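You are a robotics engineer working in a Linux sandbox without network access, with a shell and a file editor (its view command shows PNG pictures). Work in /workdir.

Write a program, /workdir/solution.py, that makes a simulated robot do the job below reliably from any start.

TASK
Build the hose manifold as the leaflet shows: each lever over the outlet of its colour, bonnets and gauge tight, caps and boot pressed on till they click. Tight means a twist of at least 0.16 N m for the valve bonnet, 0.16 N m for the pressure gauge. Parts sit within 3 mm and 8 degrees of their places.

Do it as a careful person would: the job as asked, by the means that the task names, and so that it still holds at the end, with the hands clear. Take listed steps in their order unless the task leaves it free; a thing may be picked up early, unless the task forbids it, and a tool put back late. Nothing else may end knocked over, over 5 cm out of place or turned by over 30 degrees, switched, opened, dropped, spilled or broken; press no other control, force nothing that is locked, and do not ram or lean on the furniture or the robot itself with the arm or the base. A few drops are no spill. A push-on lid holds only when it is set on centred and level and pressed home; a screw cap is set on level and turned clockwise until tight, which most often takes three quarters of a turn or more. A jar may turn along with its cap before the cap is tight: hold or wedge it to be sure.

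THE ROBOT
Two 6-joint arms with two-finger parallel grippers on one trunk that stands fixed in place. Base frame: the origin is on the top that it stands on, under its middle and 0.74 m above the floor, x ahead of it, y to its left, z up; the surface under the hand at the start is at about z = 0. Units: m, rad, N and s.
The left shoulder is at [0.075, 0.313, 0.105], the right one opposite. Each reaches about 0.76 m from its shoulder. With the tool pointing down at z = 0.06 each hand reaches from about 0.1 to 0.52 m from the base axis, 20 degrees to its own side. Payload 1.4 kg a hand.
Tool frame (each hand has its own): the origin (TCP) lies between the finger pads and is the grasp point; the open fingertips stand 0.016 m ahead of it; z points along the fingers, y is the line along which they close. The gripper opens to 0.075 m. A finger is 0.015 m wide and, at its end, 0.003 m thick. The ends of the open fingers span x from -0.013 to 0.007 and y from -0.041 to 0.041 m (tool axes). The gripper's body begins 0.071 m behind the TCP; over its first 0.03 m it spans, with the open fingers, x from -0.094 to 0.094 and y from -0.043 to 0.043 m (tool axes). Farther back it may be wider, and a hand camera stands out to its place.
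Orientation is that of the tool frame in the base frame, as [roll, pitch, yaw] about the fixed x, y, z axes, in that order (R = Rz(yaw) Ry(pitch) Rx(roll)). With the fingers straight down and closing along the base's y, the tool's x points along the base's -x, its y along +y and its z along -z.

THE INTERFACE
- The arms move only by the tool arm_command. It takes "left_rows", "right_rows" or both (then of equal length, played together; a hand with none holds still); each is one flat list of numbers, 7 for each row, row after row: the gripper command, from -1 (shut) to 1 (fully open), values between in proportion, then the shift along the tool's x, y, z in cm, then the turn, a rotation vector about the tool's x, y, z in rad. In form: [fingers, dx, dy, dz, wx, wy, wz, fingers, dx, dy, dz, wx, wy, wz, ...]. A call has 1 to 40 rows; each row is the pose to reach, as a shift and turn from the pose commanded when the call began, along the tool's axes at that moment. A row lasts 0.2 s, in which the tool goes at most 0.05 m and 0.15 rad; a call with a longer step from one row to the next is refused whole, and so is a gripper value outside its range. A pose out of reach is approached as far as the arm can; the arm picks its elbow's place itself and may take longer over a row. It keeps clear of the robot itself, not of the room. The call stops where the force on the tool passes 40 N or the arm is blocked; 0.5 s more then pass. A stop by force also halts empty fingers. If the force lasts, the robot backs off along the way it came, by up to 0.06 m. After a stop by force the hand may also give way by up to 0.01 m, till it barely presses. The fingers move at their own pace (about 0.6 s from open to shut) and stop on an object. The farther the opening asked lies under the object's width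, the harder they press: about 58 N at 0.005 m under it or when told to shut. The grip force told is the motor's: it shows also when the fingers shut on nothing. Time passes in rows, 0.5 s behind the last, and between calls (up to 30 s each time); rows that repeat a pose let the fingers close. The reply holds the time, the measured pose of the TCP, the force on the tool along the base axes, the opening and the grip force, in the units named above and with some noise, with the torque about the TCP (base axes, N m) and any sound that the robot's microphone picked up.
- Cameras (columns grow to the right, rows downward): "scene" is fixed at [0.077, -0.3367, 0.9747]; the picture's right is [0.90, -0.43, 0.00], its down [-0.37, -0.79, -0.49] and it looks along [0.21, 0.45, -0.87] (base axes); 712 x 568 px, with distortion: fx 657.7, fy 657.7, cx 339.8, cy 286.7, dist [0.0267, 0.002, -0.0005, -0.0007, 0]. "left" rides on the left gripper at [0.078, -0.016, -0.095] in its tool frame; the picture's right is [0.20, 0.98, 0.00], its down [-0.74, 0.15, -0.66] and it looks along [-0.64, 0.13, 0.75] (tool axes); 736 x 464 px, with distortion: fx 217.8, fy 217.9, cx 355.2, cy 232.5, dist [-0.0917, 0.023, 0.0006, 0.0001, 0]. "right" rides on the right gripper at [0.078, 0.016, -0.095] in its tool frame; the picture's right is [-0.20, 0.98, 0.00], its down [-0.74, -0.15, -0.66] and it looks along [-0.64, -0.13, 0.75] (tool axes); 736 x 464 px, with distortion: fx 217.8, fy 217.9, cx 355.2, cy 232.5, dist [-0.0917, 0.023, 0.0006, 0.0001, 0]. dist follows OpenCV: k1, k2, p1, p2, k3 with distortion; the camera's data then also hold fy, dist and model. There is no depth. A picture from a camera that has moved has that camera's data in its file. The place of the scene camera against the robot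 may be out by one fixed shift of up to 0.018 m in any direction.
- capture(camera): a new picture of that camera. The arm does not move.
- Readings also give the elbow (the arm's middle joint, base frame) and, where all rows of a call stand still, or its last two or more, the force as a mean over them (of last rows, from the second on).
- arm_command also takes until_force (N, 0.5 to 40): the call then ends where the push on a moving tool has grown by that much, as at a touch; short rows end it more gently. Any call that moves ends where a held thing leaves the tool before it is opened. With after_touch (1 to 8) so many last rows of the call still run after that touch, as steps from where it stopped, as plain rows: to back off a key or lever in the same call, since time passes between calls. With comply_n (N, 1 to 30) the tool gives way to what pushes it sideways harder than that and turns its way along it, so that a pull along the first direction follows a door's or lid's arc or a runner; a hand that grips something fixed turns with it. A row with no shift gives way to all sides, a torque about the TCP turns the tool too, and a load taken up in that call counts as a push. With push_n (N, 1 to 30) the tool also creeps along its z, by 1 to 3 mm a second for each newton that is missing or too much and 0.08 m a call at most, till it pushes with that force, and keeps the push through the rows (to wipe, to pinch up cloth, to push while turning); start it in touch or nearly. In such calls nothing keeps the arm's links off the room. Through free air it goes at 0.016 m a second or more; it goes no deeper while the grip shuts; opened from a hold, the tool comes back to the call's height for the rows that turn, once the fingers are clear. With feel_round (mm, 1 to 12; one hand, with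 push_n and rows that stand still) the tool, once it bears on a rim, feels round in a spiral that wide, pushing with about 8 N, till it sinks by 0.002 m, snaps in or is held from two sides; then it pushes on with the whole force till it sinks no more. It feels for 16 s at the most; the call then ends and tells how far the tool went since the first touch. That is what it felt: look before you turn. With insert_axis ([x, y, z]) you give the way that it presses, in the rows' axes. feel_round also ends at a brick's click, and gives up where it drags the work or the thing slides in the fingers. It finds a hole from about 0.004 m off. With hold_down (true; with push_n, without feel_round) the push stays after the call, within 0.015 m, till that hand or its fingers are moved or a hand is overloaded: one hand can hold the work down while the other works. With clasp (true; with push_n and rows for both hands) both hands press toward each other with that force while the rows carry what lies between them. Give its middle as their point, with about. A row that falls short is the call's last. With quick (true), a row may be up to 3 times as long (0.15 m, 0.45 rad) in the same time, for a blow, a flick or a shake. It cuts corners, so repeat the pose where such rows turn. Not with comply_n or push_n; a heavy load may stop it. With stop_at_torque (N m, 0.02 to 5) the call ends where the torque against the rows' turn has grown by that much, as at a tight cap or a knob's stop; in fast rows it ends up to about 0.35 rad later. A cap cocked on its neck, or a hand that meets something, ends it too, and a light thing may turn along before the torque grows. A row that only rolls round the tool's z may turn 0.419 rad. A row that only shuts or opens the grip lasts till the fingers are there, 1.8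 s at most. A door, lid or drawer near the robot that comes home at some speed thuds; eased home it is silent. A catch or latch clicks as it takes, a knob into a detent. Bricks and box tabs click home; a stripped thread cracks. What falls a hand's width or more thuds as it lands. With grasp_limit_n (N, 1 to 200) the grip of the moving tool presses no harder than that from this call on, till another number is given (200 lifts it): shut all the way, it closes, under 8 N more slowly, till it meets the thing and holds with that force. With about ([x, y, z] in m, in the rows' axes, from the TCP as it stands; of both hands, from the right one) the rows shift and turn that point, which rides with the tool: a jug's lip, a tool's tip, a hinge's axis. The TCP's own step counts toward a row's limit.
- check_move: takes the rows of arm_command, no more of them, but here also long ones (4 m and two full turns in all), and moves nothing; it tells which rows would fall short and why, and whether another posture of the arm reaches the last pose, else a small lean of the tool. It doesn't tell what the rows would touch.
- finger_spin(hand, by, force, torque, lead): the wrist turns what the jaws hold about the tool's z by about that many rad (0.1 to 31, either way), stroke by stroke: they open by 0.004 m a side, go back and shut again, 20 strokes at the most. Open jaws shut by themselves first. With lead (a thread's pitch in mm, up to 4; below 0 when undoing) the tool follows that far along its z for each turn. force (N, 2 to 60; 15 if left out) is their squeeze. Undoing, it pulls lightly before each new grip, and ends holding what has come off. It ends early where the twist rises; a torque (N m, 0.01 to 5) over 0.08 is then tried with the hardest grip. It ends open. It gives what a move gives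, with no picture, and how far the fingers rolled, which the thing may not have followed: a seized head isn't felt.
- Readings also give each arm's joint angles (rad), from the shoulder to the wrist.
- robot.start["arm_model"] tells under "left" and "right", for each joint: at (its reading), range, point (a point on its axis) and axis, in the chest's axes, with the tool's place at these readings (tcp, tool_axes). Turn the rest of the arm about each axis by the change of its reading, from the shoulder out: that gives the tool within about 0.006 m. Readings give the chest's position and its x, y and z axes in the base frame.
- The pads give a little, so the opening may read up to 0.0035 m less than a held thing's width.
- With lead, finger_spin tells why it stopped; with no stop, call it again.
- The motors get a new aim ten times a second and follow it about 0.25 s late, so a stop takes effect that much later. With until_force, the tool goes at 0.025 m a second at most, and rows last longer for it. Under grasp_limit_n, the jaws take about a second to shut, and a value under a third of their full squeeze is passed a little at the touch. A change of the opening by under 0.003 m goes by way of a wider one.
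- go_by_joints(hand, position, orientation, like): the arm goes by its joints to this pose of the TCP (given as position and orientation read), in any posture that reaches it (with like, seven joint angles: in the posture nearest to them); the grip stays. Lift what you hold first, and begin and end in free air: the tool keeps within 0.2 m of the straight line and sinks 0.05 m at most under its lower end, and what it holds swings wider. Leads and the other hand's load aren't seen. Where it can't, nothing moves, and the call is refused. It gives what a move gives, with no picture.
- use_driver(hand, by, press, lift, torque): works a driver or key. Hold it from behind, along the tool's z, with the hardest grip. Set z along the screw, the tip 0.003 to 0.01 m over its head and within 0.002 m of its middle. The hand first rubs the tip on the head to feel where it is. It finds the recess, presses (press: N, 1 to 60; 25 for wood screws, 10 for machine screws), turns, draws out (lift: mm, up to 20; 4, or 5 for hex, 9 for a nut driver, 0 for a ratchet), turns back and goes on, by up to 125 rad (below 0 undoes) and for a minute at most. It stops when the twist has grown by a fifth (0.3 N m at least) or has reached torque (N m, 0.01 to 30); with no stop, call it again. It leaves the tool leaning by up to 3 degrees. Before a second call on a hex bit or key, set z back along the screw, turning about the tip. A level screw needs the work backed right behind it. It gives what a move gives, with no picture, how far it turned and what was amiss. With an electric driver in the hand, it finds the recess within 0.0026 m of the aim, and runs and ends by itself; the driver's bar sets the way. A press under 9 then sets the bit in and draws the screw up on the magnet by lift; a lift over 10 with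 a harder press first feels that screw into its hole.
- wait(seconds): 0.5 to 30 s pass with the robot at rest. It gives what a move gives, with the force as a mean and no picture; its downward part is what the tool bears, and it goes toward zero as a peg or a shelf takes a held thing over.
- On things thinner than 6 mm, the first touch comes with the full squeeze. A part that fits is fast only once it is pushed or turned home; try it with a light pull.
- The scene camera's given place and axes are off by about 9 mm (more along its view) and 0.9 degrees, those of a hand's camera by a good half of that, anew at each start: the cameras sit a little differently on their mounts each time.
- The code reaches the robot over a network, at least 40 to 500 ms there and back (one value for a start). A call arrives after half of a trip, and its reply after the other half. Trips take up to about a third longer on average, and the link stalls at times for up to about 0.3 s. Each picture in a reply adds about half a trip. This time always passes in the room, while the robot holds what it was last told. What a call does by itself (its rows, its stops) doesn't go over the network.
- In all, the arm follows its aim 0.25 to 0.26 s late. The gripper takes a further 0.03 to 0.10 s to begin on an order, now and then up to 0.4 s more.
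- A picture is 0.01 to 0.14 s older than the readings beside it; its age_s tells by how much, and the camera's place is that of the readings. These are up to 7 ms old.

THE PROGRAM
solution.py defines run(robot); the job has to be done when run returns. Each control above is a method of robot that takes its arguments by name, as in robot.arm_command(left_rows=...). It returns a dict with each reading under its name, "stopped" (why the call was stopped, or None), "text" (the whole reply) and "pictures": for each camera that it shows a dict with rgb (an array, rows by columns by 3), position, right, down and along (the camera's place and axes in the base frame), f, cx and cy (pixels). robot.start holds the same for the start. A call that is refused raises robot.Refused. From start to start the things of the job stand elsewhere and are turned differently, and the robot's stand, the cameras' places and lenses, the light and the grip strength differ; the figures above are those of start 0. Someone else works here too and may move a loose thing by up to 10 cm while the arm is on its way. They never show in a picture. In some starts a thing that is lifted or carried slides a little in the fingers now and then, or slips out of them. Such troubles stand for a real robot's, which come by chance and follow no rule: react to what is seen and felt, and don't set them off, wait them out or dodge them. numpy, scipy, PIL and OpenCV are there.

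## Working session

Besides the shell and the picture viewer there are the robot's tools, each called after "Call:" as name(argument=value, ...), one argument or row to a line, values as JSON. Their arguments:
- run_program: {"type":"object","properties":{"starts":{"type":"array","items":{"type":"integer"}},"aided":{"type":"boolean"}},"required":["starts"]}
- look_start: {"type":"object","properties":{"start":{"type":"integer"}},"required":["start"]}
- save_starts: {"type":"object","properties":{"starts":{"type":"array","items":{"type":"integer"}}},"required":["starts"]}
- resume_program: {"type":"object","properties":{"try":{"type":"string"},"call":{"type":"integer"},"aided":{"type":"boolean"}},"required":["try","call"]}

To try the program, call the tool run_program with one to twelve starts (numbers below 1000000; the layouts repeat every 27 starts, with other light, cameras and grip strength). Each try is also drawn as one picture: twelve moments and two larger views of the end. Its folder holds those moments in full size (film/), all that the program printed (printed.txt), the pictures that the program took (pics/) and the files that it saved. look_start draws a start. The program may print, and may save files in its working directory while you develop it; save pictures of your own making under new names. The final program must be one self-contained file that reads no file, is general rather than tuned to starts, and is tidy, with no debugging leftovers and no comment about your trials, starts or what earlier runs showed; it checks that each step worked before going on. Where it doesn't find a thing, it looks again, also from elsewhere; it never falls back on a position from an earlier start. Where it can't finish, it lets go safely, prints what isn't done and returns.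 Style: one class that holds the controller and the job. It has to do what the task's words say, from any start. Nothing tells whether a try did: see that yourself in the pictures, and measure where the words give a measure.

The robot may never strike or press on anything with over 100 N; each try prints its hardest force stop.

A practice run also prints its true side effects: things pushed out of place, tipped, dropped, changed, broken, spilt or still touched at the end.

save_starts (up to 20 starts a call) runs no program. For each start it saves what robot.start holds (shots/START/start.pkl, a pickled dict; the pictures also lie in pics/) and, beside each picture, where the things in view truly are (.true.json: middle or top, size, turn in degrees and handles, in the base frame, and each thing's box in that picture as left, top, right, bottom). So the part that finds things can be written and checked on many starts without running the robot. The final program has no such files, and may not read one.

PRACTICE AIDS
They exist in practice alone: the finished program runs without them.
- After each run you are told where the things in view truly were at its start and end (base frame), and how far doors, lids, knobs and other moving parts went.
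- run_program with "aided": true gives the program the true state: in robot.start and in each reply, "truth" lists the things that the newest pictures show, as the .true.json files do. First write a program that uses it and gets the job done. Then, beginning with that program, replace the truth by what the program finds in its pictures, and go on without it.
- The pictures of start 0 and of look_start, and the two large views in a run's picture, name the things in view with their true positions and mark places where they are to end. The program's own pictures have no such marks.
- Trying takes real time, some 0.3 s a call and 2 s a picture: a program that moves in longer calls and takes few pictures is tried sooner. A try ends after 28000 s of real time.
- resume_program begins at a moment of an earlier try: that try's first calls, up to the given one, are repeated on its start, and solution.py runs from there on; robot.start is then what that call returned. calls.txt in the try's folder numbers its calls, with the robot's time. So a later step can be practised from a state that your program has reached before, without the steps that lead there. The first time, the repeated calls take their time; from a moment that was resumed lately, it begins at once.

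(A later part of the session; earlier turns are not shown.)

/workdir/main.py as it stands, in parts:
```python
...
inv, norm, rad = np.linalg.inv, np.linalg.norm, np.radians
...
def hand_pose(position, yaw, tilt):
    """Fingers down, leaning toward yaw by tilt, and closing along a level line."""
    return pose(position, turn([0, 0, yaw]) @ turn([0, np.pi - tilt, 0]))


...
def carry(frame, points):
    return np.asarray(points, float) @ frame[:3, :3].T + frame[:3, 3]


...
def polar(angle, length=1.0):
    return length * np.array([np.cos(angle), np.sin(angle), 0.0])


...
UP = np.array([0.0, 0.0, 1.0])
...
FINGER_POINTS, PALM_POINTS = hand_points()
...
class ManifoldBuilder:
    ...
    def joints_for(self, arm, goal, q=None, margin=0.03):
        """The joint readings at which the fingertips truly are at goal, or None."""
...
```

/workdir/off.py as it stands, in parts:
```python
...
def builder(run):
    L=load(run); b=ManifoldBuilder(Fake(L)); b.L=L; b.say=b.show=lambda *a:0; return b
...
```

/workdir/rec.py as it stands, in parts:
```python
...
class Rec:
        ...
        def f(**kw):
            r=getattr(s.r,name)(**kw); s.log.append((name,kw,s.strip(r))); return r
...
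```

Call:
run_program(
  starts=[8,9,12,13,14,16,17,18,20,21,22,23],
  aided=true,
)

```text
start 8: the program ran to its end; ended at 103 s after 51 calls; force stops 0; side effects: none; picture: runs/033_start8/film.png
truly, at the start (base frame, m): manifold body middle [0.468, 0.269, 0.04], turned -90.0 degrees; valve plug middle [0.34, 0.445, 0.052], turned 42.0 degrees; gland ring middle [0.312, 0.613, 0.007], turned -123.0 degrees; spacer collar middle [0.442, -0.001, 0.005], turned 39.0 degrees; valve lever middle [0.151, 0.018, 0.008], turned 136.0 degrees; valve plug middle [0.189, 0.296, 0.052], turned 150.0 degrees; gland ring middle [0.351, 0.691, 0.007], turned -107.0 degrees; spacer collar middle [0.285, 0.068, 0.005], turned -5.0 degrees; valve lever middle [0.362, -0.137, 0.008], turned -7.0 degrees; valve plug middle [0.317, 0.55, 0.052], turned -30.0 degrees; gland ring middle [0.208, 0.596, 0.007], turned 156.0 degrees; spacer collar middle [0.231, 0.069, 0.005], turned -80.0 degrees; valve lever middle [0.448, -0.115, 0.008], turned -107.0 degrees; valve bonnet middle [0.118, 0.418, 0.011], turned -84.0 degrees; stem cap middle [0.163, 0.097, 0.007], turned 16.0 degrees; valve bonnet middle [0.513, 0.702, 0.011], turned 83.0 degrees
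truly, at the end (base frame, m): manifold body middle [0.468, 0.269, 0.04], turned -90.0 degrees; valve plug middle [0.34, 0.445, 0.052], turned 42.0 degrees; gland ring middle [0.312, 0.613, 0.007], turned -123.0 degrees; spacer collar middle [0.442, -0.001, 0.005], turned 39.0 degrees; valve lever middle [0.151, 0.018, 0.008], turned 136.0 degrees; valve plug middle [0.189, 0.296, 0.052], turned 150.0 degrees; gland ring middle [0.351, 0.691, 0.007], turned -107.0 degrees; spacer collar middle [0.285, 0.068, 0.005], turned -5.0 degrees; valve lever middle [0.362, -0.137, 0.008], turned -7.0 degrees; valve plug middle [0.317, 0.55, 0.052], turned -30.0 degrees; gland ring middle [0.208, 0.596, 0.007], turned 156.0 degrees; spacer collar middle [0.231, 0.069, 0.005], turned -80.0 degrees; valve lever middle [0.448, -0.115, 0.008], turned -107.0 degrees; valve bonnet middle [0.118, 0.418, 0.011], turned -84.0 degrees; stem cap middle [0.163, 0.097, 0.007], turned 16.0 degrees; valve bonnet middle [0.513, 0.702, 0.011], turned 83.0 degrees

start 9: the program ran to its end; ended at 109 s after 51 calls; force stops 0; side effects: none; picture: runs/033_start9/film.png
truly, at the start (base frame, m): manifold body middle [0.425, 0.111, 0.04], turned -85.0 degrees; valve plug middle [0.264, 0.414, 0.052], turned 173.0 degrees; gland ring middle [0.363, 0.375, 0.007], turned -113.0 degrees; spacer collar middle [0.282, -0.208, 0.005], turned 2.0 degrees; valve lever middle [0.402, -0.166, 0.008], turned -96.0 degrees; valve plug middle [0.451, 0.419, 0.052], turned 80.0 degrees; gland ring middle [0.277, 0.07, 0.007], turned 5.0 degrees; spacer collar middle [0.319, -0.096, 0.005], turned -106.0 degrees; valve lever middle [0.4, -0.298, 0.008], turned -150.0 degrees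; valve plug middle [0.146, 0.407, 0.052], turned 13.0 degrees; gland ring middle [0.384, 0.303, 0.007], turned -147.0 degrees; spacer collar middle [0.198, 0.054, 0.005], turned -136.0 degrees; valve lever middle [0.51, -0.105, 0.008], turned -88.0 degrees; valve bonnet middle [0.189, 0.535, 0.011], turned 109.0 degrees; stem cap middle [0.302, -0.163, 0.007], turned -48.0 degrees; valve bonnet middle [0.369, 0.543, 0.011], turned 150.0 degrees
truly, at the end (base frame, m): manifold body middle [0.425, 0.111, 0.04], turned -85.0 degrees; valve plug middle [0.264, 0.414, 0.052], turned 173.0 degrees; gland ring middle [0.363, 0.375, 0.007], turned -113.0 degrees; spacer collar middle [0.282, -0.208, 0.005], turned 2.0 degrees; valve lever middle [0.402, -0.166, 0.008], turned -96.0 degrees; valve plug middle [0.451, 0.419, 0.052], turned 80.0 degrees; spacer collar middle [0.319, -0.096, 0.005], turned -106.0 degrees; valve lever middle [0.4, -0.298, 0.008], turned -150.0 degrees; valve plug middle [0.146, 0.407, 0.052], turned 13.0 degrees; gland ring middle [0.384, 0.303, 0.007], turned -147.0 degrees; valve lever middle [0.51, -0.105, 0.008], turned -88.0 degrees; valve bonnet middle [0.189, 0.535, 0.011], turned 109.0 degrees; valve bonnet middle [0.369, 0.543, 0.011], turned 150.0 degrees; stem cap middle [0.251, -0.299, 0.007], turned -49.0 degrees; valve bonnet middle [0.462, 0.532, 0.011], turned -33.0 degrees; stem cap middle [0.558, -0.165, 0.007], turned 160.0 degrees

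start 12: the program ran to its end; ended at 119 s after 51 calls; force stops 0; side effects: none; picture: runs/033_start12/film.png
truly, at the start (base frame, m): manifold body middle [0.384, 0.28, 0.04], turned -93.0 degrees; valve plug middle [0.125, 0.17, 0.052], turned -167.0 degrees; gland ring middle [0.513, 0.594, 0.007], turned 158.0 degrees; spacer collar middle [0.228, -0.184, 0.005], turned -91.0 degrees; valve lever middle [0.054, 0.134, 0.008], turned -179.0 degrees; valve plug middle [0.538, 0.675, 0.052], turned -103.0 degrees; gland ring middle [0.121, 0.5, 0.007], turned -172.0 degrees; spacer collar middle [0.501, -0.089, 0.005], turned 177.0 degrees; valve lever middle [0.491, -0.015, 0.008], turned -52.0 degrees; valve plug middle [0.465, 0.526, 0.052], turned 37.0 degrees; gland ring middle [0.218, 0.399, 0.007], turned -35.0 degrees; spacer collar middle [0.46, 0.057, 0.005], turned -75.0 degrees; valve lever middle [0.45, -0.187, 0.008], turned -93.0 degrees; valve bonnet middle [0.36, 0.627, 0.011], turned 45.0 degrees; stem cap middle [0.333, -0.046, 0.007], turned -150.0 degrees; valve bonnet middle [0.312, 0.495, 0.011], turned -168.0 degrees
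truly, at the end (base frame, m): manifold body middle [0.384, 0.28, 0.04], turned -93.0 degrees; valve plug middle [0.125, 0.17, 0.052], turned -167.0 degrees; gland ring middle [0.513, 0.594, 0.007], turned 158.0 degrees; spacer collar middle [0.228, -0.184, 0.005], turned -91.0 degrees; valve lever middle [0.054, 0.134, 0.008], turned -179.0 degrees; valve plug middle [0.538, 0.675, 0.052], turned -103.0 degrees; gland ring middle [0.121, 0.5, 0.007], turned -172.0 degrees; spacer collar middle [0.501, -0.089, 0.005], turned 177.0 degrees; valve lever middle [0.491, -0.015, 0.008], turned -52.0 degrees; valve plug middle [0.465, 0.526, 0.052], turned 37.0 degrees; gland ring middle [0.218, 0.399, 0.007], turned -35.0 degrees; spacer collar middle [0.46, 0.057, 0.005], turned -75.0 degrees; valve lever middle [0.45, -0.187, 0.008], turned -93.0 degrees; valve bonnet middle [0.36, 0.627, 0.011], turned 45.0 degrees; stem cap middle [0.333, -0.046, 0.007], turned -150.0 degrees; valve bonnet middle [0.312, 0.495, 0.011], turned -168.0 degrees

start 13: the program ran to its end; ended at 106 s after 51 calls; force stops 0; side effects: none; picture: runs/033_start13/film.png
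truly, at the start (base frame, m): manifold body middle [0.474, 0.2, 0.04], turned -88.0 degrees; valve plug middle [0.149, 0.292, 0.052], turned 91.0 degrees; gland ring middle [0.324, 0.465, 0.007], turned -163.0 degrees; spacer collar middle [0.292, 0.049, 0.005], turned -144.0 degrees; valve lever middle [0.227, -0.227, 0.008], turned -161.0 degrees; valve plug middle [0.358, 0.401, 0.052], turned 150.0 degrees; gland ring middle [0.264, 0.183, 0.007], turned -42.0 degrees; spacer collar middle [0.218, -0.06, 0.005], turned -44.0 degrees; valve lever middle [0.44, -0.28, 0.008], turned -23.0 degrees; gland ring middle [0.259, 0.392, 0.007], turned -110.0 degrees; spacer collar middle [0.471, 0.038, 0.005], turned -4.0 degrees; valve lever middle [0.513, -0.095, 0.008], turned -15.0 degrees; valve bonnet middle [0.442, 0.581, 0.011], turned -53.0 degrees; stem cap middle [0.316, -0.005, 0.007], turned -61.0 degrees; valve bonnet middle [0.167, 0.373, 0.011], turned -137.0 degrees; stem cap middle [0.632, -0.229, 0.007], turned 12.0 degrees
truly, at the end (base frame, m): manifold body middle [0.474, 0.2, 0.04], turned -88.0 degrees; valve plug middle [0.149, 0.292, 0.052], turned 91.0 degrees; gland ring middle [0.324, 0.465, 0.007], turned -163.0 degrees; spacer collar middle [0.292, 0.049, 0.005], turned -144.0 degrees; valve lever middle [0.227, -0.227, 0.008], turned -161.0 degrees; valve plug middle [0.358, 0.401, 0.052], turned 150.0 degrees; gland ring middle [0.264, 0.183, 0.007], turned -42.0 degrees; valve lever middle [0.44, -0.28, 0.008], turned -23.0 degrees; valve plug middle [0.562, 0.451, 0.052], turned -115.0 degrees; gland ring middle [0.259, 0.392, 0.007], turned -110.0 degrees; spacer collar middle [0.471, 0.038, 0.005], turned -4.0 degrees; valve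 lever middle [0.513, -0.095, 0.008], turned -15.0 degrees; valve bonnet middle [0.442, 0.581, 0.011], turned -53.0 degrees; valve bonnet middle [0.167, 0.373, 0.011], turned -137.0 degrees; stem cap middle [0.632, -0.229, 0.007], turned 12.0 degrees; valve bonnet middle [0.492, 0.431, 0.011], turned 93.0 degrees

start 14: the program ran to its end; ended at 105 s after 51 calls; force stops 0; side effects: none; picture: runs/033_start14/film.png
truly, at the start (base frame, m): manifold body middle [0.449, 0.231, 0.04], turned -86.0 degrees; valve plug middle [0.333, 0.428, 0.052], turned 169.0 degrees; gland ring middle [0.569, 0.614, 0.007], turned 105.0 degrees; spacer collar middle [0.215, 0.02, 0.005], turned 155.0 degrees; valve lever middle [0.416, -0.158, 0.008], turned 128.0 degrees; valve plug middle [0.284, 0.104, 0.052], turned -19.0 degrees; gland ring middle [0.213, 0.669, 0.007], turned 67.0 degrees; spacer collar middle [0.192, 0.232, 0.005], turned -79.0 degrees; valve lever middle [0.352, -0.331, 0.008], turned 6.0 degrees; gland ring middle [0.348, 0.612, 0.007], turned -163.0 degrees; spacer collar middle [0.269, 0.013, 0.005], turned -137.0 degrees; valve lever middle [0.532, -0.085, 0.008], turned -131.0 degrees; valve bonnet middle [0.183, 0.326, 0.011], turned -140.0 degrees; stem cap middle [0.457, -0.291, 0.007], turned 31.0 degrees; valve bonnet middle [0.543, 0.467, 0.011], turned 144.0 degrees; stem cap middle [0.145, -0.198, 0.007], turned -162.0 degrees
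truly, at the end (base frame, m): manifold body middle [0.449, 0.231, 0.04], turned -86.0 degrees; valve plug middle [0.333, 0.428, 0.052], turned 169.0 degrees; gland ring middle [0.569, 0.614, 0.007], turned 105.0 degrees; spacer collar middle [0.215, 0.02, 0.005], turned 155.0 degrees; valve lever middle [0.416, -0.158, 0.008], turned 128.0 degrees; valve plug middle [0.284, 0.104, 0.052], turned -19.0 degrees; gland ring middle [0.213, 0.669, 0.007], turned 67.0 degrees; spacer collar middle [0.192, 0.232, 0.005], turned -79.0 degrees; valve lever middle [0.352, -0.331, 0.008], turned 6.0 degrees; valve plug middle [0.619, 0.457, 0.052], turned 179.0 degrees; gland ring middle [0.348, 0.612, 0.007], turned -163.0 degrees; spacer collar middle [0.269, 0.013, 0.005], turned -137.0 degrees; valve lever middle [0.532, -0.085, 0.008], turned -131.0 degrees; valve bonnet middle [0.183, 0.326, 0.011], turned -140.0 degrees; stem cap middle [0.457, -0.291, 0.007], turned 31.0 degrees; valve bonnet middle [0.543, 0.467, 0.011], turned 144.0 degrees

start 16: the program ran to its end; ended at 106 s after 51 calls; force stops 0; side effects: none; picture: runs/033_start16/film.png
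truly, at the start (base frame, m): manifold body middle [0.466, 0.201, 0.04], turned -96.0 degrees; valve plug middle [0.287, 0.119, 0.052], turned 151.0 degrees; gland ring middle [0.331, 0.445, 0.007], turned -48.0 degrees; spacer collar middle [0.218, -0.09, 0.005], turned 89.0 degrees; valve lever middle [0.44, -0.109, 0.008], turned -88.0 degrees; valve plug middle [0.362, 0.658, 0.052], turned 107.0 degrees; spacer collar middle [0.154, 0.106, 0.005], turned 125.0 degrees; valve lever middle [0.356, -0.147, 0.008], turned -6.0 degrees; valve plug middle [0.415, 0.406, 0.052], turned 25.0 degrees; gland ring middle [0.292, 0.192, 0.007], turned 144.0 degrees; spacer collar middle [0.386, 0.026, 0.005], turned 9.0 degrees; valve lever middle [0.178, -0.032, 0.008], turned -93.0 degrees; valve bonnet middle [0.111, 0.533, 0.011], turned 97.0 degrees; valve bonnet middle [0.541, 0.41, 0.011], turned -7.0 degrees; stem cap middle [0.306, -0.089, 0.007], turned 30.0 degrees; valve bonnet middle [0.465, 0.621, 0.011], turned 9.0 degrees
truly, at the end (base frame, m): manifold body middle [0.466, 0.201, 0.04], turned -96.0 degrees; valve plug middle [0.287, 0.119, 0.052], turned 151.0 degrees; gland ring middle [0.331, 0.445, 0.007], turned -48.0 degrees; spacer collar middle [0.218, -0.09, 0.005], turned 89.0 degrees; valve lever middle [0.44, -0.109, 0.008], turned -88.0 degrees; valve plug middle [0.362, 0.658, 0.052], turned 107.0 degrees; gland ring middle [0.155, 0.466, 0.007], turned 23.0 degrees; spacer collar middle [0.154, 0.106, 0.005], turned 125.0 degrees; valve lever middle [0.356, -0.147, 0.008], turned -6.0 degrees; valve plug middle [0.415, 0.406, 0.052], turned 25.0 degrees; gland ring middle [0.292, 0.192, 0.007], turned 144.0 degrees; spacer collar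 middle [0.386, 0.026, 0.005], turned 9.0 degrees; valve lever middle [0.178, -0.032, 0.008], turned -93.0 degrees; valve bonnet middle [0.111, 0.533, 0.011], turned 97.0 degrees; valve bonnet middle [0.541, 0.41, 0.011], turned -7.0 degrees; stem cap middle [0.306, -0.089, 0.007], turned 30.0 degrees

start 17: the program ran to its end; ended at 99 s after 51 calls; force stops 0; side effects: none; picture: runs/033_start17/film.png
truly, at the start (base frame, m): manifold body middle [0.397, 0.161, 0.04], turned -96.0 degrees; valve plug middle [0.493, 0.383, 0.052], turned 173.0 degrees; gland ring middle [0.472, 0.598, 0.007], turned 32.0 degrees; spacer collar middle [0.205, -0.185, 0.005], turned -79.0 degrees; valve lever middle [0.252, -0.065, 0.008], turned 113.0 degrees; valve plug middle [0.57, 0.527, 0.052], turned -42.0 degrees; gland ring middle [0.142, 0.414, 0.007], turned 45.0 degrees; spacer collar middle [0.579, -0.207, 0.005], turned 173.0 degrees; valve lever middle [0.316, -0.25, 0.008], turned -66.0 degrees; valve plug middle [0.293, 0.616, 0.052], turned 124.0 degrees; gland ring middle [0.236, 0.526, 0.007], turned 31.0 degrees; spacer collar middle [0.351, -0.097, 0.005], turned -28.0 degrees; valve lever middle [0.445, -0.087, 0.008], turned 38.0 degrees; valve bonnet middle [0.436, 0.531, 0.011], turned 1.0 degrees; stem cap middle [0.433, -0.176, 0.007], turned 93.0 degrees; valve bonnet middle [0.237, 0.423, 0.011], turned 177.0 degrees
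truly, at the end (base frame, m): manifold body middle [0.397, 0.161, 0.04], turned -96.0 degrees; valve plug middle [0.493, 0.383, 0.052], turned 173.0 degrees; gland ring middle [0.472, 0.598, 0.007], turned 32.0 degrees; spacer collar middle [0.205, -0.185, 0.005], turned -79.0 degrees; valve lever middle [0.252, -0.065, 0.008], turned 113.0 degrees; valve plug middle [0.57, 0.527, 0.052], turned -42.0 degrees; gland ring middle [0.142, 0.414, 0.007], turned 45.0 degrees; spacer collar middle [0.579, -0.207, 0.005], turned 173.0 degrees; valve lever middle [0.316, -0.25, 0.008], turned -66.0 degrees; valve plug middle [0.293, 0.616, 0.052], turned 124.0 degrees; gland ring middle [0.236, 0.526, 0.007], turned 31.0 degrees; spacer collar middle [0.351, -0.097, 0.005], turned -28.0 degrees; valve lever middle [0.445, -0.087, 0.008], turned 38.0 degrees; valve bonnet middle [0.436, 0.531, 0.011], turned 1.0 degrees; stem cap middle [0.433, -0.176, 0.007], turned 93.0 degrees; valve bonnet middle [0.237, 0.423, 0.011], turned 177.0 degrees

start 18: the program ran to its end; ended at 104 s after 51 calls; force stops 0; side effects: none; picture: runs/033_start18/film.png
truly, at the start (base frame, m): manifold body middle [0.455, 0.087, 0.04], turned -87.0 degrees; valve plug middle [0.304, 0.296, 0.052], turned -77.0 degrees; gland ring middle [0.557, 0.365, 0.007], turned -138.0 degrees; spacer collar middle [0.384, -0.213, 0.005], turned -90.0 degrees; valve lever middle [0.372, -0.348, 0.008], turned 151.0 degrees; valve plug middle [0.2, 0.049, 0.052], turned -12.0 degrees; gland ring middle [0.271, 0.424, 0.007], turned 170.0 degrees; spacer collar middle [0.556, -0.161, 0.005], turned 103.0 degrees; valve lever middle [0.24, -0.084, 0.008], turned 137.0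 degrees; valve plug middle [0.459, 0.354, 0.052], turned 112.0 degrees; gland ring middle [0.515, 0.518, 0.007], turned 164.0 degrees; spacer collar middle [0.193, -0.259, 0.005], turned 57.0 degrees; valve lever middle [0.508, -0.343, 0.008], turned -81.0 degrees; valve bonnet middle [0.438, 0.268, 0.011], turned -10.0 degrees; valve bonnet middle [0.627, 0.531, 0.011], turned -102.0 degrees; stem cap middle [0.189, -0.377, 0.007], turned 121.0 degrees
truly, at the end (base frame, m): manifold body middle [0.455, 0.087, 0.04], turned -87.0 degrees; valve plug middle [0.304, 0.296, 0.052], turned -77.0 degrees; gland ring middle [0.557, 0.365, 0.007], turned -138.0 degrees; spacer collar middle [0.384, -0.213, 0.005], turned -90.0 degrees; valve lever middle [0.372, -0.348, 0.008], turned 151.0 degrees; valve plug middle [0.2, 0.049, 0.052], turned -12.0 degrees; gland ring middle [0.271, 0.424, 0.007], turned 170.0 degrees; spacer collar middle [0.556, -0.161, 0.005], turned 103.0 degrees; valve lever middle [0.24, -0.084, 0.008], turned 137.0 degrees; valve plug middle [0.459, 0.354, 0.052], turned 112.0 degrees; gland ring middle [0.515, 0.518, 0.007], turned 164.0 degrees; spacer collar middle [0.193, -0.259, 0.005], turned 57.0 degrees; valve lever middle [0.508, -0.343, 0.008], turned -81.0 degrees; valve bonnet middle [0.438, 0.268, 0.011], turned -10.0 degrees; valve bonnet middle [0.627, 0.531, 0.011], turned -102.0 degrees; stem cap middle [0.189, -0.377, 0.007], turned 121.0 degrees

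start 20: the program ran to its end; ended at 105 s after 51 calls; force stops 0; side effects: none; picture: runs/033_start20/film.png
truly, at the start (base frame, m): manifold body middle [0.383, 0.264, 0.04], turned -96.0 degrees; valve plug middle [0.314, 0.516, 0.052], turned -104.0 degrees; gland ring middle [0.585, 0.602, 0.007], turned -30.0 degrees; spacer collar middle [0.021, 0.074, 0.005], turned 96.0 degrees; valve lever middle [0.426, -0.02, 0.008], turned 15.0 degrees; valve plug middle [0.529, 0.467, 0.052], turned 16.0 degrees; gland ring middle [0.428, 0.437, 0.007], turned 68.0 degrees; spacer collar middle [0.309, 0.033, 0.005], turned -164.0 degrees; valve lever middle [0.434, -0.157, 0.008], turned 169.0 degrees; valve plug middle [0.09, 0.533, 0.052], turned 110.0 degrees; gland ring middle [0.615, 0.546, 0.007], turned 82.0 degrees; spacer collar middle [0.496, 0.056, 0.005], turned -113.0 degrees; valve lever middle [0.519, -0.101, 0.008], turned 132.0 degrees; valve bonnet middle [0.23, 0.597, 0.011], turned -81.0 degrees; stem cap middle [0.227, 0.012, 0.007], turned -135.0 degrees; valve bonnet middle [0.396, 0.548, 0.011], turned 64.0 degrees
truly, at the end (base frame, m): manifold body middle [0.383, 0.264, 0.04], turned -96.0 degrees; valve plug middle [0.314, 0.516, 0.052], turned -104.0 degrees; gland ring middle [0.585, 0.602, 0.007], turned -30.0 degrees; spacer collar middle [0.021, 0.074, 0.005], turned 96.0 degrees; valve lever middle [0.426, -0.02, 0.008], turned 15.0 degrees; valve plug middle [0.529, 0.467, 0.052], turned 16.0 degrees; gland ring middle [0.428, 0.437, 0.007], turned 68.0 degrees; spacer collar middle [0.309, 0.033, 0.005], turned -164.0 degrees; valve lever middle [0.434, -0.157, 0.008], turned 169.0 degrees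; valve plug middle [0.09, 0.533, 0.052], turned 110.0 degrees; gland ring middle [0.615, 0.546, 0.007], turned 82.0 degrees; spacer collar middle [0.496, 0.056, 0.005], turned -113.0 degrees; valve lever middle [0.519, -0.101, 0.008], turned 132.0 degrees; valve bonnet middle [0.23, 0.597, 0.011], turned -81.0 degrees; stem cap middle [0.227, 0.012, 0.007], turned -135.0 degrees; valve bonnet middle [0.396, 0.548, 0.011], turned 64.0 degrees

start 21: the program ran to its end; ended at 111 s after 51 calls; force stops 0; side effects: none; picture: runs/033_start21/film.png
truly, at the start (base frame, m): manifold body middle [0.409, 0.08, 0.04], turned -90.0 degrees; valve plug middle [0.443, 0.383, 0.052], turned -131.0 degrees; spacer collar middle [0.228, -0.196, 0.005], turned -151.0 degrees; valve lever middle [0.457, -0.315, 0.008], turned 167.0 degrees; valve plug middle [0.228, 0.001, 0.052], turned 118.0 degrees; gland ring middle [0.48, 0.318, 0.007], turned -171.0 degrees; spacer collar middle [0.388, -0.255, 0.005], turned -36.0 degrees; valve lever middle [0.231, -0.46, 0.008], turned -55.0 degrees; valve plug middle [0.258, 0.19, 0.052], turned 57.0 degrees; gland ring middle [0.544, 0.401, 0.007], turned 20.0 degrees; spacer collar middle [0.225, -0.325, 0.005], turned 82.0 degrees; valve lever middle [0.027, -0.133, 0.008], turned -51.0 degrees; valve bonnet middle [0.244, 0.37, 0.011], turned -116.0 degrees; stem cap middle [0.461, -0.43, 0.007], turned -56.0 degrees; valve bonnet middle [0.358, 0.369, 0.011], turned 52.0 degrees; stem cap middle [0.152, -0.019, 0.007], turned 4.0 degrees
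truly, at the end (base frame, m): manifold body middle [0.409, 0.08, 0.04], turned -90.0 degrees; valve plug middle [0.443, 0.383, 0.052], turned -131.0 degrees; gland ring middle [0.173, 0.449, 0.007], turned -150.0 degrees; valve lever middle [0.457, -0.315, 0.008], turned 167.0 degrees; valve plug middle [0.228, 0.001, 0.052], turned 118.0 degrees; gland ring middle [0.48, 0.318, 0.007], turned -171.0 degrees; spacer collar middle [0.388, -0.255, 0.005], turned -36.0 degrees; valve lever middle [0.231, -0.46, 0.008], turned -55.0 degrees; valve plug middle [0.258, 0.19, 0.052], turned 57.0 degrees; gland ring middle [0.544, 0.401, 0.007], turned 20.0 degrees; spacer collar middle [0.225, -0.325, 0.005], turned 82.0 degrees; valve lever middle [0.027, -0.133, 0.008], turned -51.0 degrees; valve bonnet middle [0.244, 0.37, 0.011], turned -116.0 degrees; stem cap middle [0.461, -0.43, 0.007], turned -56.0 degrees; valve bonnet middle [0.358, 0.369, 0.011], turned 52.0 degrees; stem cap middle [0.152, -0.019, 0.007], turned 4.0 degrees

start 22: the program ran to its end; ended at 101 s after 51 calls; force stops 0; side effects: none; picture: runs/033_start22/film.png
truly, at the start (base frame, m): manifold body middle [0.457, 0.229, 0.04], turned -101.0 degrees; valve plug middle [0.165, 0.319, 0.052], turned 123.0 degrees; gland ring middle [0.148, 0.593, 0.007], turned 157.0 degrees; spacer collar middle [0.291, 0.044, 0.005], turned -87.0 degrees; valve lever middle [0.314, -0.2, 0.008], turned -176.0 degrees; valve plug middle [0.574, 0.448, 0.052], turned 149.0 degrees; gland ring middle [0.259, 0.6, 0.007], turned -148.0 degrees; spacer collar middle [0.503, -0.094, 0.005], turned 37.0 degrees; valve lever middle [0.462, -0.286, 0.008], turned -132.0 degrees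; valve plug middle [0.498, 0.492, 0.052], turned 73.0 degrees; gland ring middle [0.343, 0.651, 0.007], turned 147.0 degrees; spacer collar middle [0.229, 0.004, 0.005], turned 170.0 degrees; valve lever middle [0.429, 0.006, 0.008], turned 113.0 degrees; valve bonnet middle [0.298, 0.454, 0.011], turned 124.0 degrees; stem cap middle [0.132, -0.18, 0.007], turned 68.0 degrees; valve bonnet middle [0.659, 0.652, 0.011], turned -27.0 degrees
truly, at the end (base frame, m): manifold body middle [0.457, 0.229, 0.04], turned -101.0 degrees; gland ring middle [0.148, 0.593, 0.007], turned 157.0 degrees; spacer collar middle [0.291, 0.044, 0.005], turned -87.0 degrees; valve lever middle [0.314, -0.2, 0.008], turned -176.0 degrees; valve plug middle [0.574, 0.448, 0.052], turned 149.0 degrees; gland ring middle [0.259, 0.6, 0.007], turned -148.0 degrees; spacer collar middle [0.503, -0.094, 0.005], turned 37.0 degrees; valve lever middle [0.462, -0.286, 0.008], turned -132.0 degrees; valve plug middle [0.498, 0.492, 0.052], turned 73.0 degrees; gland ring middle [0.343, 0.651, 0.007], turned 147.0 degrees; spacer collar middle [0.229, 0.004, 0.005], turned 170.0 degrees; valve lever middle [0.429, 0.006, 0.008], turned 113.0 degrees; valve bonnet middle [0.298, 0.454, 0.011], turned 124.0 degrees; stem cap middle [0.132, -0.18, 0.007], turned 68.0 degrees; valve bonnet middle [0.659, 0.652, 0.011], turned -27.0 degrees; stem cap middle [0.295, -0.088, 0.007], turned 105.0 degrees

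start 23: the program ran to its end; ended at 111 s after 51 calls; force stops 0; side effects: none; picture: runs/033_start23/film.png
truly, at the start (base frame, m): manifold body middle [0.46, 0.263, 0.04], turned -85.0 degrees; gland ring middle [0.236, 0.485, 0.007], turned 77.0 degrees; spacer collar middle [0.181, 0.334, 0.005], turned -115.0 degrees; valve lever middle [0.374, 0.081, 0.008], turned 110.0 degrees; valve plug middle [0.167, 0.561, 0.052], turned 171.0 degrees; gland ring middle [0.357, 0.445, 0.007], turned -16.0 degrees; spacer collar middle [0.529, 0.096, 0.005], turned -11.0 degrees; valve lever middle [0.683, -0.003, 0.008], turned 154.0 degrees; valve plug middle [0.516, 0.767, 0.052], turned 135.0 degrees; gland ring middle [0.319, 0.688, 0.007], turned 166.0 degrees; spacer collar middle [0.401, -0.042, 0.005], turned -174.0 degrees; valve lever middle [0.499, -0.136, 0.008], turned -87.0 degrees; valve bonnet middle [0.54, 0.55, 0.011], turned 130.0 degrees; stem cap middle [0.316, 0.162, 0.007], turned 67.0 degrees; valve bonnet middle [0.358, 0.547, 0.011], turned 55.0 degrees; stem cap middle [0.345, -0.214, 0.007], turned 112.0 degrees
truly, at the end (base frame, m): manifold body middle [0.46, 0.263, 0.04], turned -85.0 degrees; valve plug middle [0.122, 0.418, 0.052], turned -31.0 degrees; gland ring middle [0.236, 0.485, 0.007], turned 77.0 degrees; spacer collar middle [0.181, 0.334, 0.005], turned -115.0 degrees; valve lever middle [0.374, 0.081, 0.008], turned 110.0 degrees; valve plug middle [0.167, 0.561, 0.052], turned 171.0 degrees; gland ring middle [0.357, 0.445, 0.007], turned -16.0 degrees; spacer collar middle [0.529, 0.096, 0.005], turned -11.0 degrees; valve lever middle [0.683, -0.003, 0.008], turned 154.0 degrees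; valve plug middle [0.516, 0.767, 0.052], turned 135.0 degrees; gland ring middle [0.319, 0.688, 0.007], turned 166.0 degrees; spacer collar middle [0.401, -0.042, 0.005], turned -174.0 degrees; valve lever middle [0.499, -0.136, 0.008], turned -87.0 degrees; valve bonnet middle [0.54, 0.55, 0.011], turned 130.0 degrees; stem cap middle [0.316, 0.162, 0.007], turned 67.0 degrees; valve bonnet middle [0.358, 0.547, 0.011], turned 55.0 degrees
```

Call:
run_program(
  starts=[24,25,26],
  aided=true,
)

```text
start 24: the program ran to its end; ended at 119 s after 51 calls; force stops 0; side effects: none; picture: runs/034_start24/film.png
truly, at the start (base frame, m): manifold body middle [0.482, 0.199, 0.04], turned -91.0 degrees; valve plug middle [0.46, 0.568, 0.052], turned -123.0 degrees; gland ring middle [0.53, 0.592, 0.007], turned -117.0 degrees; spacer collar middle [0.53, 0.017, 0.005], turned 115.0 degrees; valve lever middle [0.557, -0.085, 0.008], turned -163.0 degrees; valve plug middle [0.179, 0.455, 0.052], turned 56.0 degrees; gland ring middle [0.53, 0.417, 0.007], turned -46.0 degrees; spacer collar middle [0.389, -0.154, 0.005], turned -82.0 degrees; valve lever middle [0.333, 0.011, 0.008], turned -80.0 degrees; valve plug middle [0.194, 0.518, 0.052], turned -177.0 degrees; gland ring middle [0.311, 0.173, 0.007], turned 125.0 degrees; spacer collar middle [0.472, -0.109, 0.005], turned 112.0 degrees; valve lever middle [0.182, -0.089, 0.008], turned -121.0 degrees; valve bonnet middle [0.268, 0.402, 0.011], turned -116.0 degrees; stem cap middle [0.238, 0.011, 0.007], turned 90.0 degrees; valve bonnet middle [0.321, 0.518, 0.011], turned -1.0 degrees
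truly, at the end (base frame, m): manifold body middle [0.482, 0.199, 0.04], turned -91.0 degrees; valve plug middle [0.46, 0.568, 0.052], turned -123.0 degrees; gland ring middle [0.53, 0.592, 0.007], turned -117.0 degrees; spacer collar middle [0.53, 0.017, 0.005], turned 115.0 degrees; valve lever middle [0.557, -0.085, 0.008], turned -163.0 degrees; valve plug middle [0.179, 0.455, 0.052], turned 56.0 degrees; gland ring middle [0.53, 0.417, 0.007], turned -46.0 degrees; spacer collar middle [0.389, -0.154, 0.005], turned -82.0 degrees; valve lever middle [0.333, 0.011, 0.008], turned -80.0 degrees; valve plug middle [0.194, 0.518, 0.052], turned -177.0 degrees; gland ring middle [0.311, 0.173, 0.007], turned 125.0 degrees; spacer collar middle [0.472, -0.109, 0.005], turned 112.0 degrees; valve lever middle [0.182, -0.089, 0.008], turned -121.0 degrees; valve bonnet middle [0.268, 0.402, 0.011], turned -116.0 degrees; stem cap middle [0.238, 0.011, 0.007], turned 90.0 degrees; valve bonnet middle [0.321, 0.518, 0.011], turned -1.0 degrees

start 25: the program ran to its end; ended at 101 s after 51 calls; force stops 0; side effects: none; picture: runs/034_start25/film.png
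truly, at the start (base frame, m): manifold body middle [0.462, 0.142, 0.04], turned -91.0 degrees; valve plug middle [0.2, 0.194, 0.052], turned -105.0 degrees; gland ring middle [0.354, 0.492, 0.007], turned -100.0 degrees; spacer collar middle [0.553, -0.072, 0.005], turned 2.0 degrees; valve lever middle [0.325, -0.078, 0.008], turned -126.0 degrees; valve plug middle [0.431, 0.467, 0.052], turned 107.0 degrees; gland ring middle [0.497, 0.444, 0.007], turned 72.0 degrees; spacer collar middle [0.211, -0.079, 0.005], turned -160.0 degrees; valve lever middle [0.542, -0.235, 0.008], turned -13.0 degrees; valve plug middle [0.138, 0.503, 0.052], turned -156.0 degrees; gland ring middle [0.318, 0.353, 0.007], turned -18.0 degrees; spacer collar middle [0.123, 0.095, 0.005], turned -176.0 degrees; valve lever middle [0.453, -0.224, 0.008], turned 7.0 degrees; valve bonnet middle [0.364, 0.675, 0.011], turned 27.0 degrees; stem cap middle [0.365, -0.212, 0.007], turned 124.0 degrees; valve bonnet middle [0.474, 0.639, 0.011], turned -96.0 degrees
truly, at the end (base frame, m): manifold body middle [0.462, 0.142, 0.04], turned -91.0 degrees; valve plug middle [0.2, 0.194, 0.052], turned -105.0 degrees; gland ring middle [0.354, 0.492, 0.007], turned -100.0 degrees; spacer collar middle [0.553, -0.072, 0.005], turned 2.0 degrees; valve lever middle [0.325, -0.078, 0.008], turned -126.0 degrees; valve plug middle [0.431, 0.467, 0.052], turned 107.0 degrees; gland ring middle [0.497, 0.444, 0.007], turned 72.0 degrees; spacer collar middle [0.211, -0.079, 0.005], turned -160.0 degrees; valve lever middle [0.542, -0.235, 0.008], turned -13.0 degrees; valve plug middle [0.138, 0.503, 0.052], turned -156.0 degrees; gland ring middle [0.318, 0.353, 0.007], turned -18.0 degrees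; spacer collar middle [0.123, 0.095, 0.005], turned -176.0 degrees; valve lever middle [0.453, -0.224, 0.008], turned 7.0 degrees; valve bonnet middle [0.364, 0.675, 0.011], turned 27.0 degrees; stem cap middle [0.365, -0.212, 0.007], turned 124.0 degrees; valve bonnet middle [0.474, 0.639, 0.011], turned -96.0 degrees

start 26: the program ran to its end; ended at 119 s after 51 calls; force stops 0; side effects: none; picture: runs/034_start26/film.png
truly, at the start (base frame, m): manifold body middle [0.463, 0.206, 0.04], turned -90.0 degrees; valve plug middle [0.319, 0.565, 0.052], turned -86.0 degrees; gland ring middle [0.518, 0.374, 0.007], turned -12.0 degrees; spacer collar middle [0.39, -0.235, 0.005], turned -120.0 degrees; valve lever middle [0.324, -0.104, 0.008], turned -172.0 degrees; valve plug middle [0.256, 0.569, 0.052], turned 99.0 degrees; gland ring middle [0.378, 0.517, 0.007], turned 87.0 degrees; spacer collar middle [0.313, -0.273, 0.005], turned 35.0 degrees; valve lever middle [0.433, -0.176, 0.008], turned -92.0 degrees; valve plug middle [0.512, 0.448, 0.052], turned 130.0 degrees; gland ring middle [0.528, 0.562, 0.007], turned 178.0 degrees; spacer collar middle [0.442, 0.014, 0.005], turned 13.0 degrees; valve lever middle [0.608, -0.04, 0.008], turned -28.0 degrees; valve bonnet middle [0.226, 0.41, 0.011], turned 11.0 degrees; stem cap middle [0.507, -0.224, 0.007], turned 95.0 degrees; valve bonnet middle [0.432, 0.446, 0.011], turned -38.0 degrees
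truly, at the end (base frame, m): manifold body middle [0.463, 0.206, 0.04], turned -90.0 degrees; valve plug middle [0.319, 0.565, 0.052], turned -86.0 degrees; gland ring middle [0.518, 0.374, 0.007], turned -12.0 degrees; spacer collar middle [0.39, -0.235, 0.005], turned -120.0 degrees; valve lever middle [0.324, -0.104, 0.008], turned -172.0 degrees; valve plug middle [0.256, 0.569, 0.052], turned 99.0 degrees; gland ring middle [0.378, 0.517, 0.007], turned 87.0 degrees; spacer collar middle [0.313, -0.273, 0.005], turned 35.0 degrees; valve lever middle [0.433, -0.176, 0.008], turned -92.0 degrees; valve plug middle [0.512, 0.448, 0.052], turned 130.0 degrees; gland ring middle [0.528, 0.562, 0.007], turned 178.0 degrees; spacer collar middle [0.442, 0.014, 0.005], turned 13.0 degrees; valve lever middle [0.608, -0.04, 0.008], turned -28.0 degrees; valve bonnet middle [0.226, 0.41, 0.011], turned 11.0 degrees; stem cap middle [0.507, -0.224, 0.007], turned 95.0 degrees; valve bonnet middle [0.432, 0.446, 0.011], turned -38.0 degrees
```

```bash
cd /workdir; python - <<'E'
from off import *
b=builder('33.8'); a=b.left
for z in (0.003,0.012,0.03,0.062):
  out=[]
  for t in range(20,85,5):
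    r=[r for r in np.arange(0.3,0.8,0.005) if b.joints_for(a,hand_pose(a.base+polar(0.5,r)+UP*z,0.5,rad(t))) is not None]
    h=hand_pose(UP*z,0,rad(t)); P=carry(h,np.vstack([PALM_POINTS,FINGER_POINTS[FINGER_POINTS[:,2]<-0.05]]))
    out.append('%d:%.3f(%d)'%(t,max(r) if r else 0,1000*P[:,2].min()))
  print(z,*out)
print(a.limits,a.base,a.points)
E
```

```text
0.003 20:0.560(50) 25:0.580(41) 30:0.605(30) 35:0.630(19) 40:0.650(8) 45:0.675(-2) 50:0.695(-13) 55:0.715(-24) 60:0.730(-35) 65:0.745(-46) 70:0.760(-56) 75:0.770(-66) 80:0.780(-76)
0.012 20:0.555(59) 25:0.580(50) 30:0.600(39) 35:0.625(28) 40:0.650(17) 45:0.670(6) 50:0.690(-4) 55:0.710(-15) 60:0.730(-26) 65:0.745(-37) 70:0.760(-47) 75:0.770(-57) 80:0.780(-67)
0.03 20:0.550(77) 25:0.575(68) 30:0.595(57) 35:0.620(46) 40:0.645(35) 45:0.665(24) 50:0.690(13) 55:0.710(2) 60:0.725(-8) 65:0.740(-19) 70:0.755(-29) 75:0.770(-39) 80:0.780(-49)
0.062 20:0.535(109) 25:0.560(100) 30:0.585(89) 35:0.610(78) 40:0.635(67) 45:0.655(56) 50:0.680(45) 55:0.700(34) 60:0.720(23) 65:0.735(12) 70:0.750(2) 75:0.765(-7) 80:0.775(-17)
[[-2.5831 -1.5359  0.0349 -1.5359  0.0349 -2.0595]
 [ 3.0194  2.0595  3.0543  1.5359  3.1067  2.0595]] [0.0599 0.3002 0.    ] [[0.0599 0.3002 0.0641]
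 [0.0799 0.2999 0.105 ]
 [0.1911 0.2986 0.3445]
 [0.4429 0.2957 0.3583]
 [0.4823 0.2952 0.2843]
 [0.4427 0.2952 0.249 ]]
```

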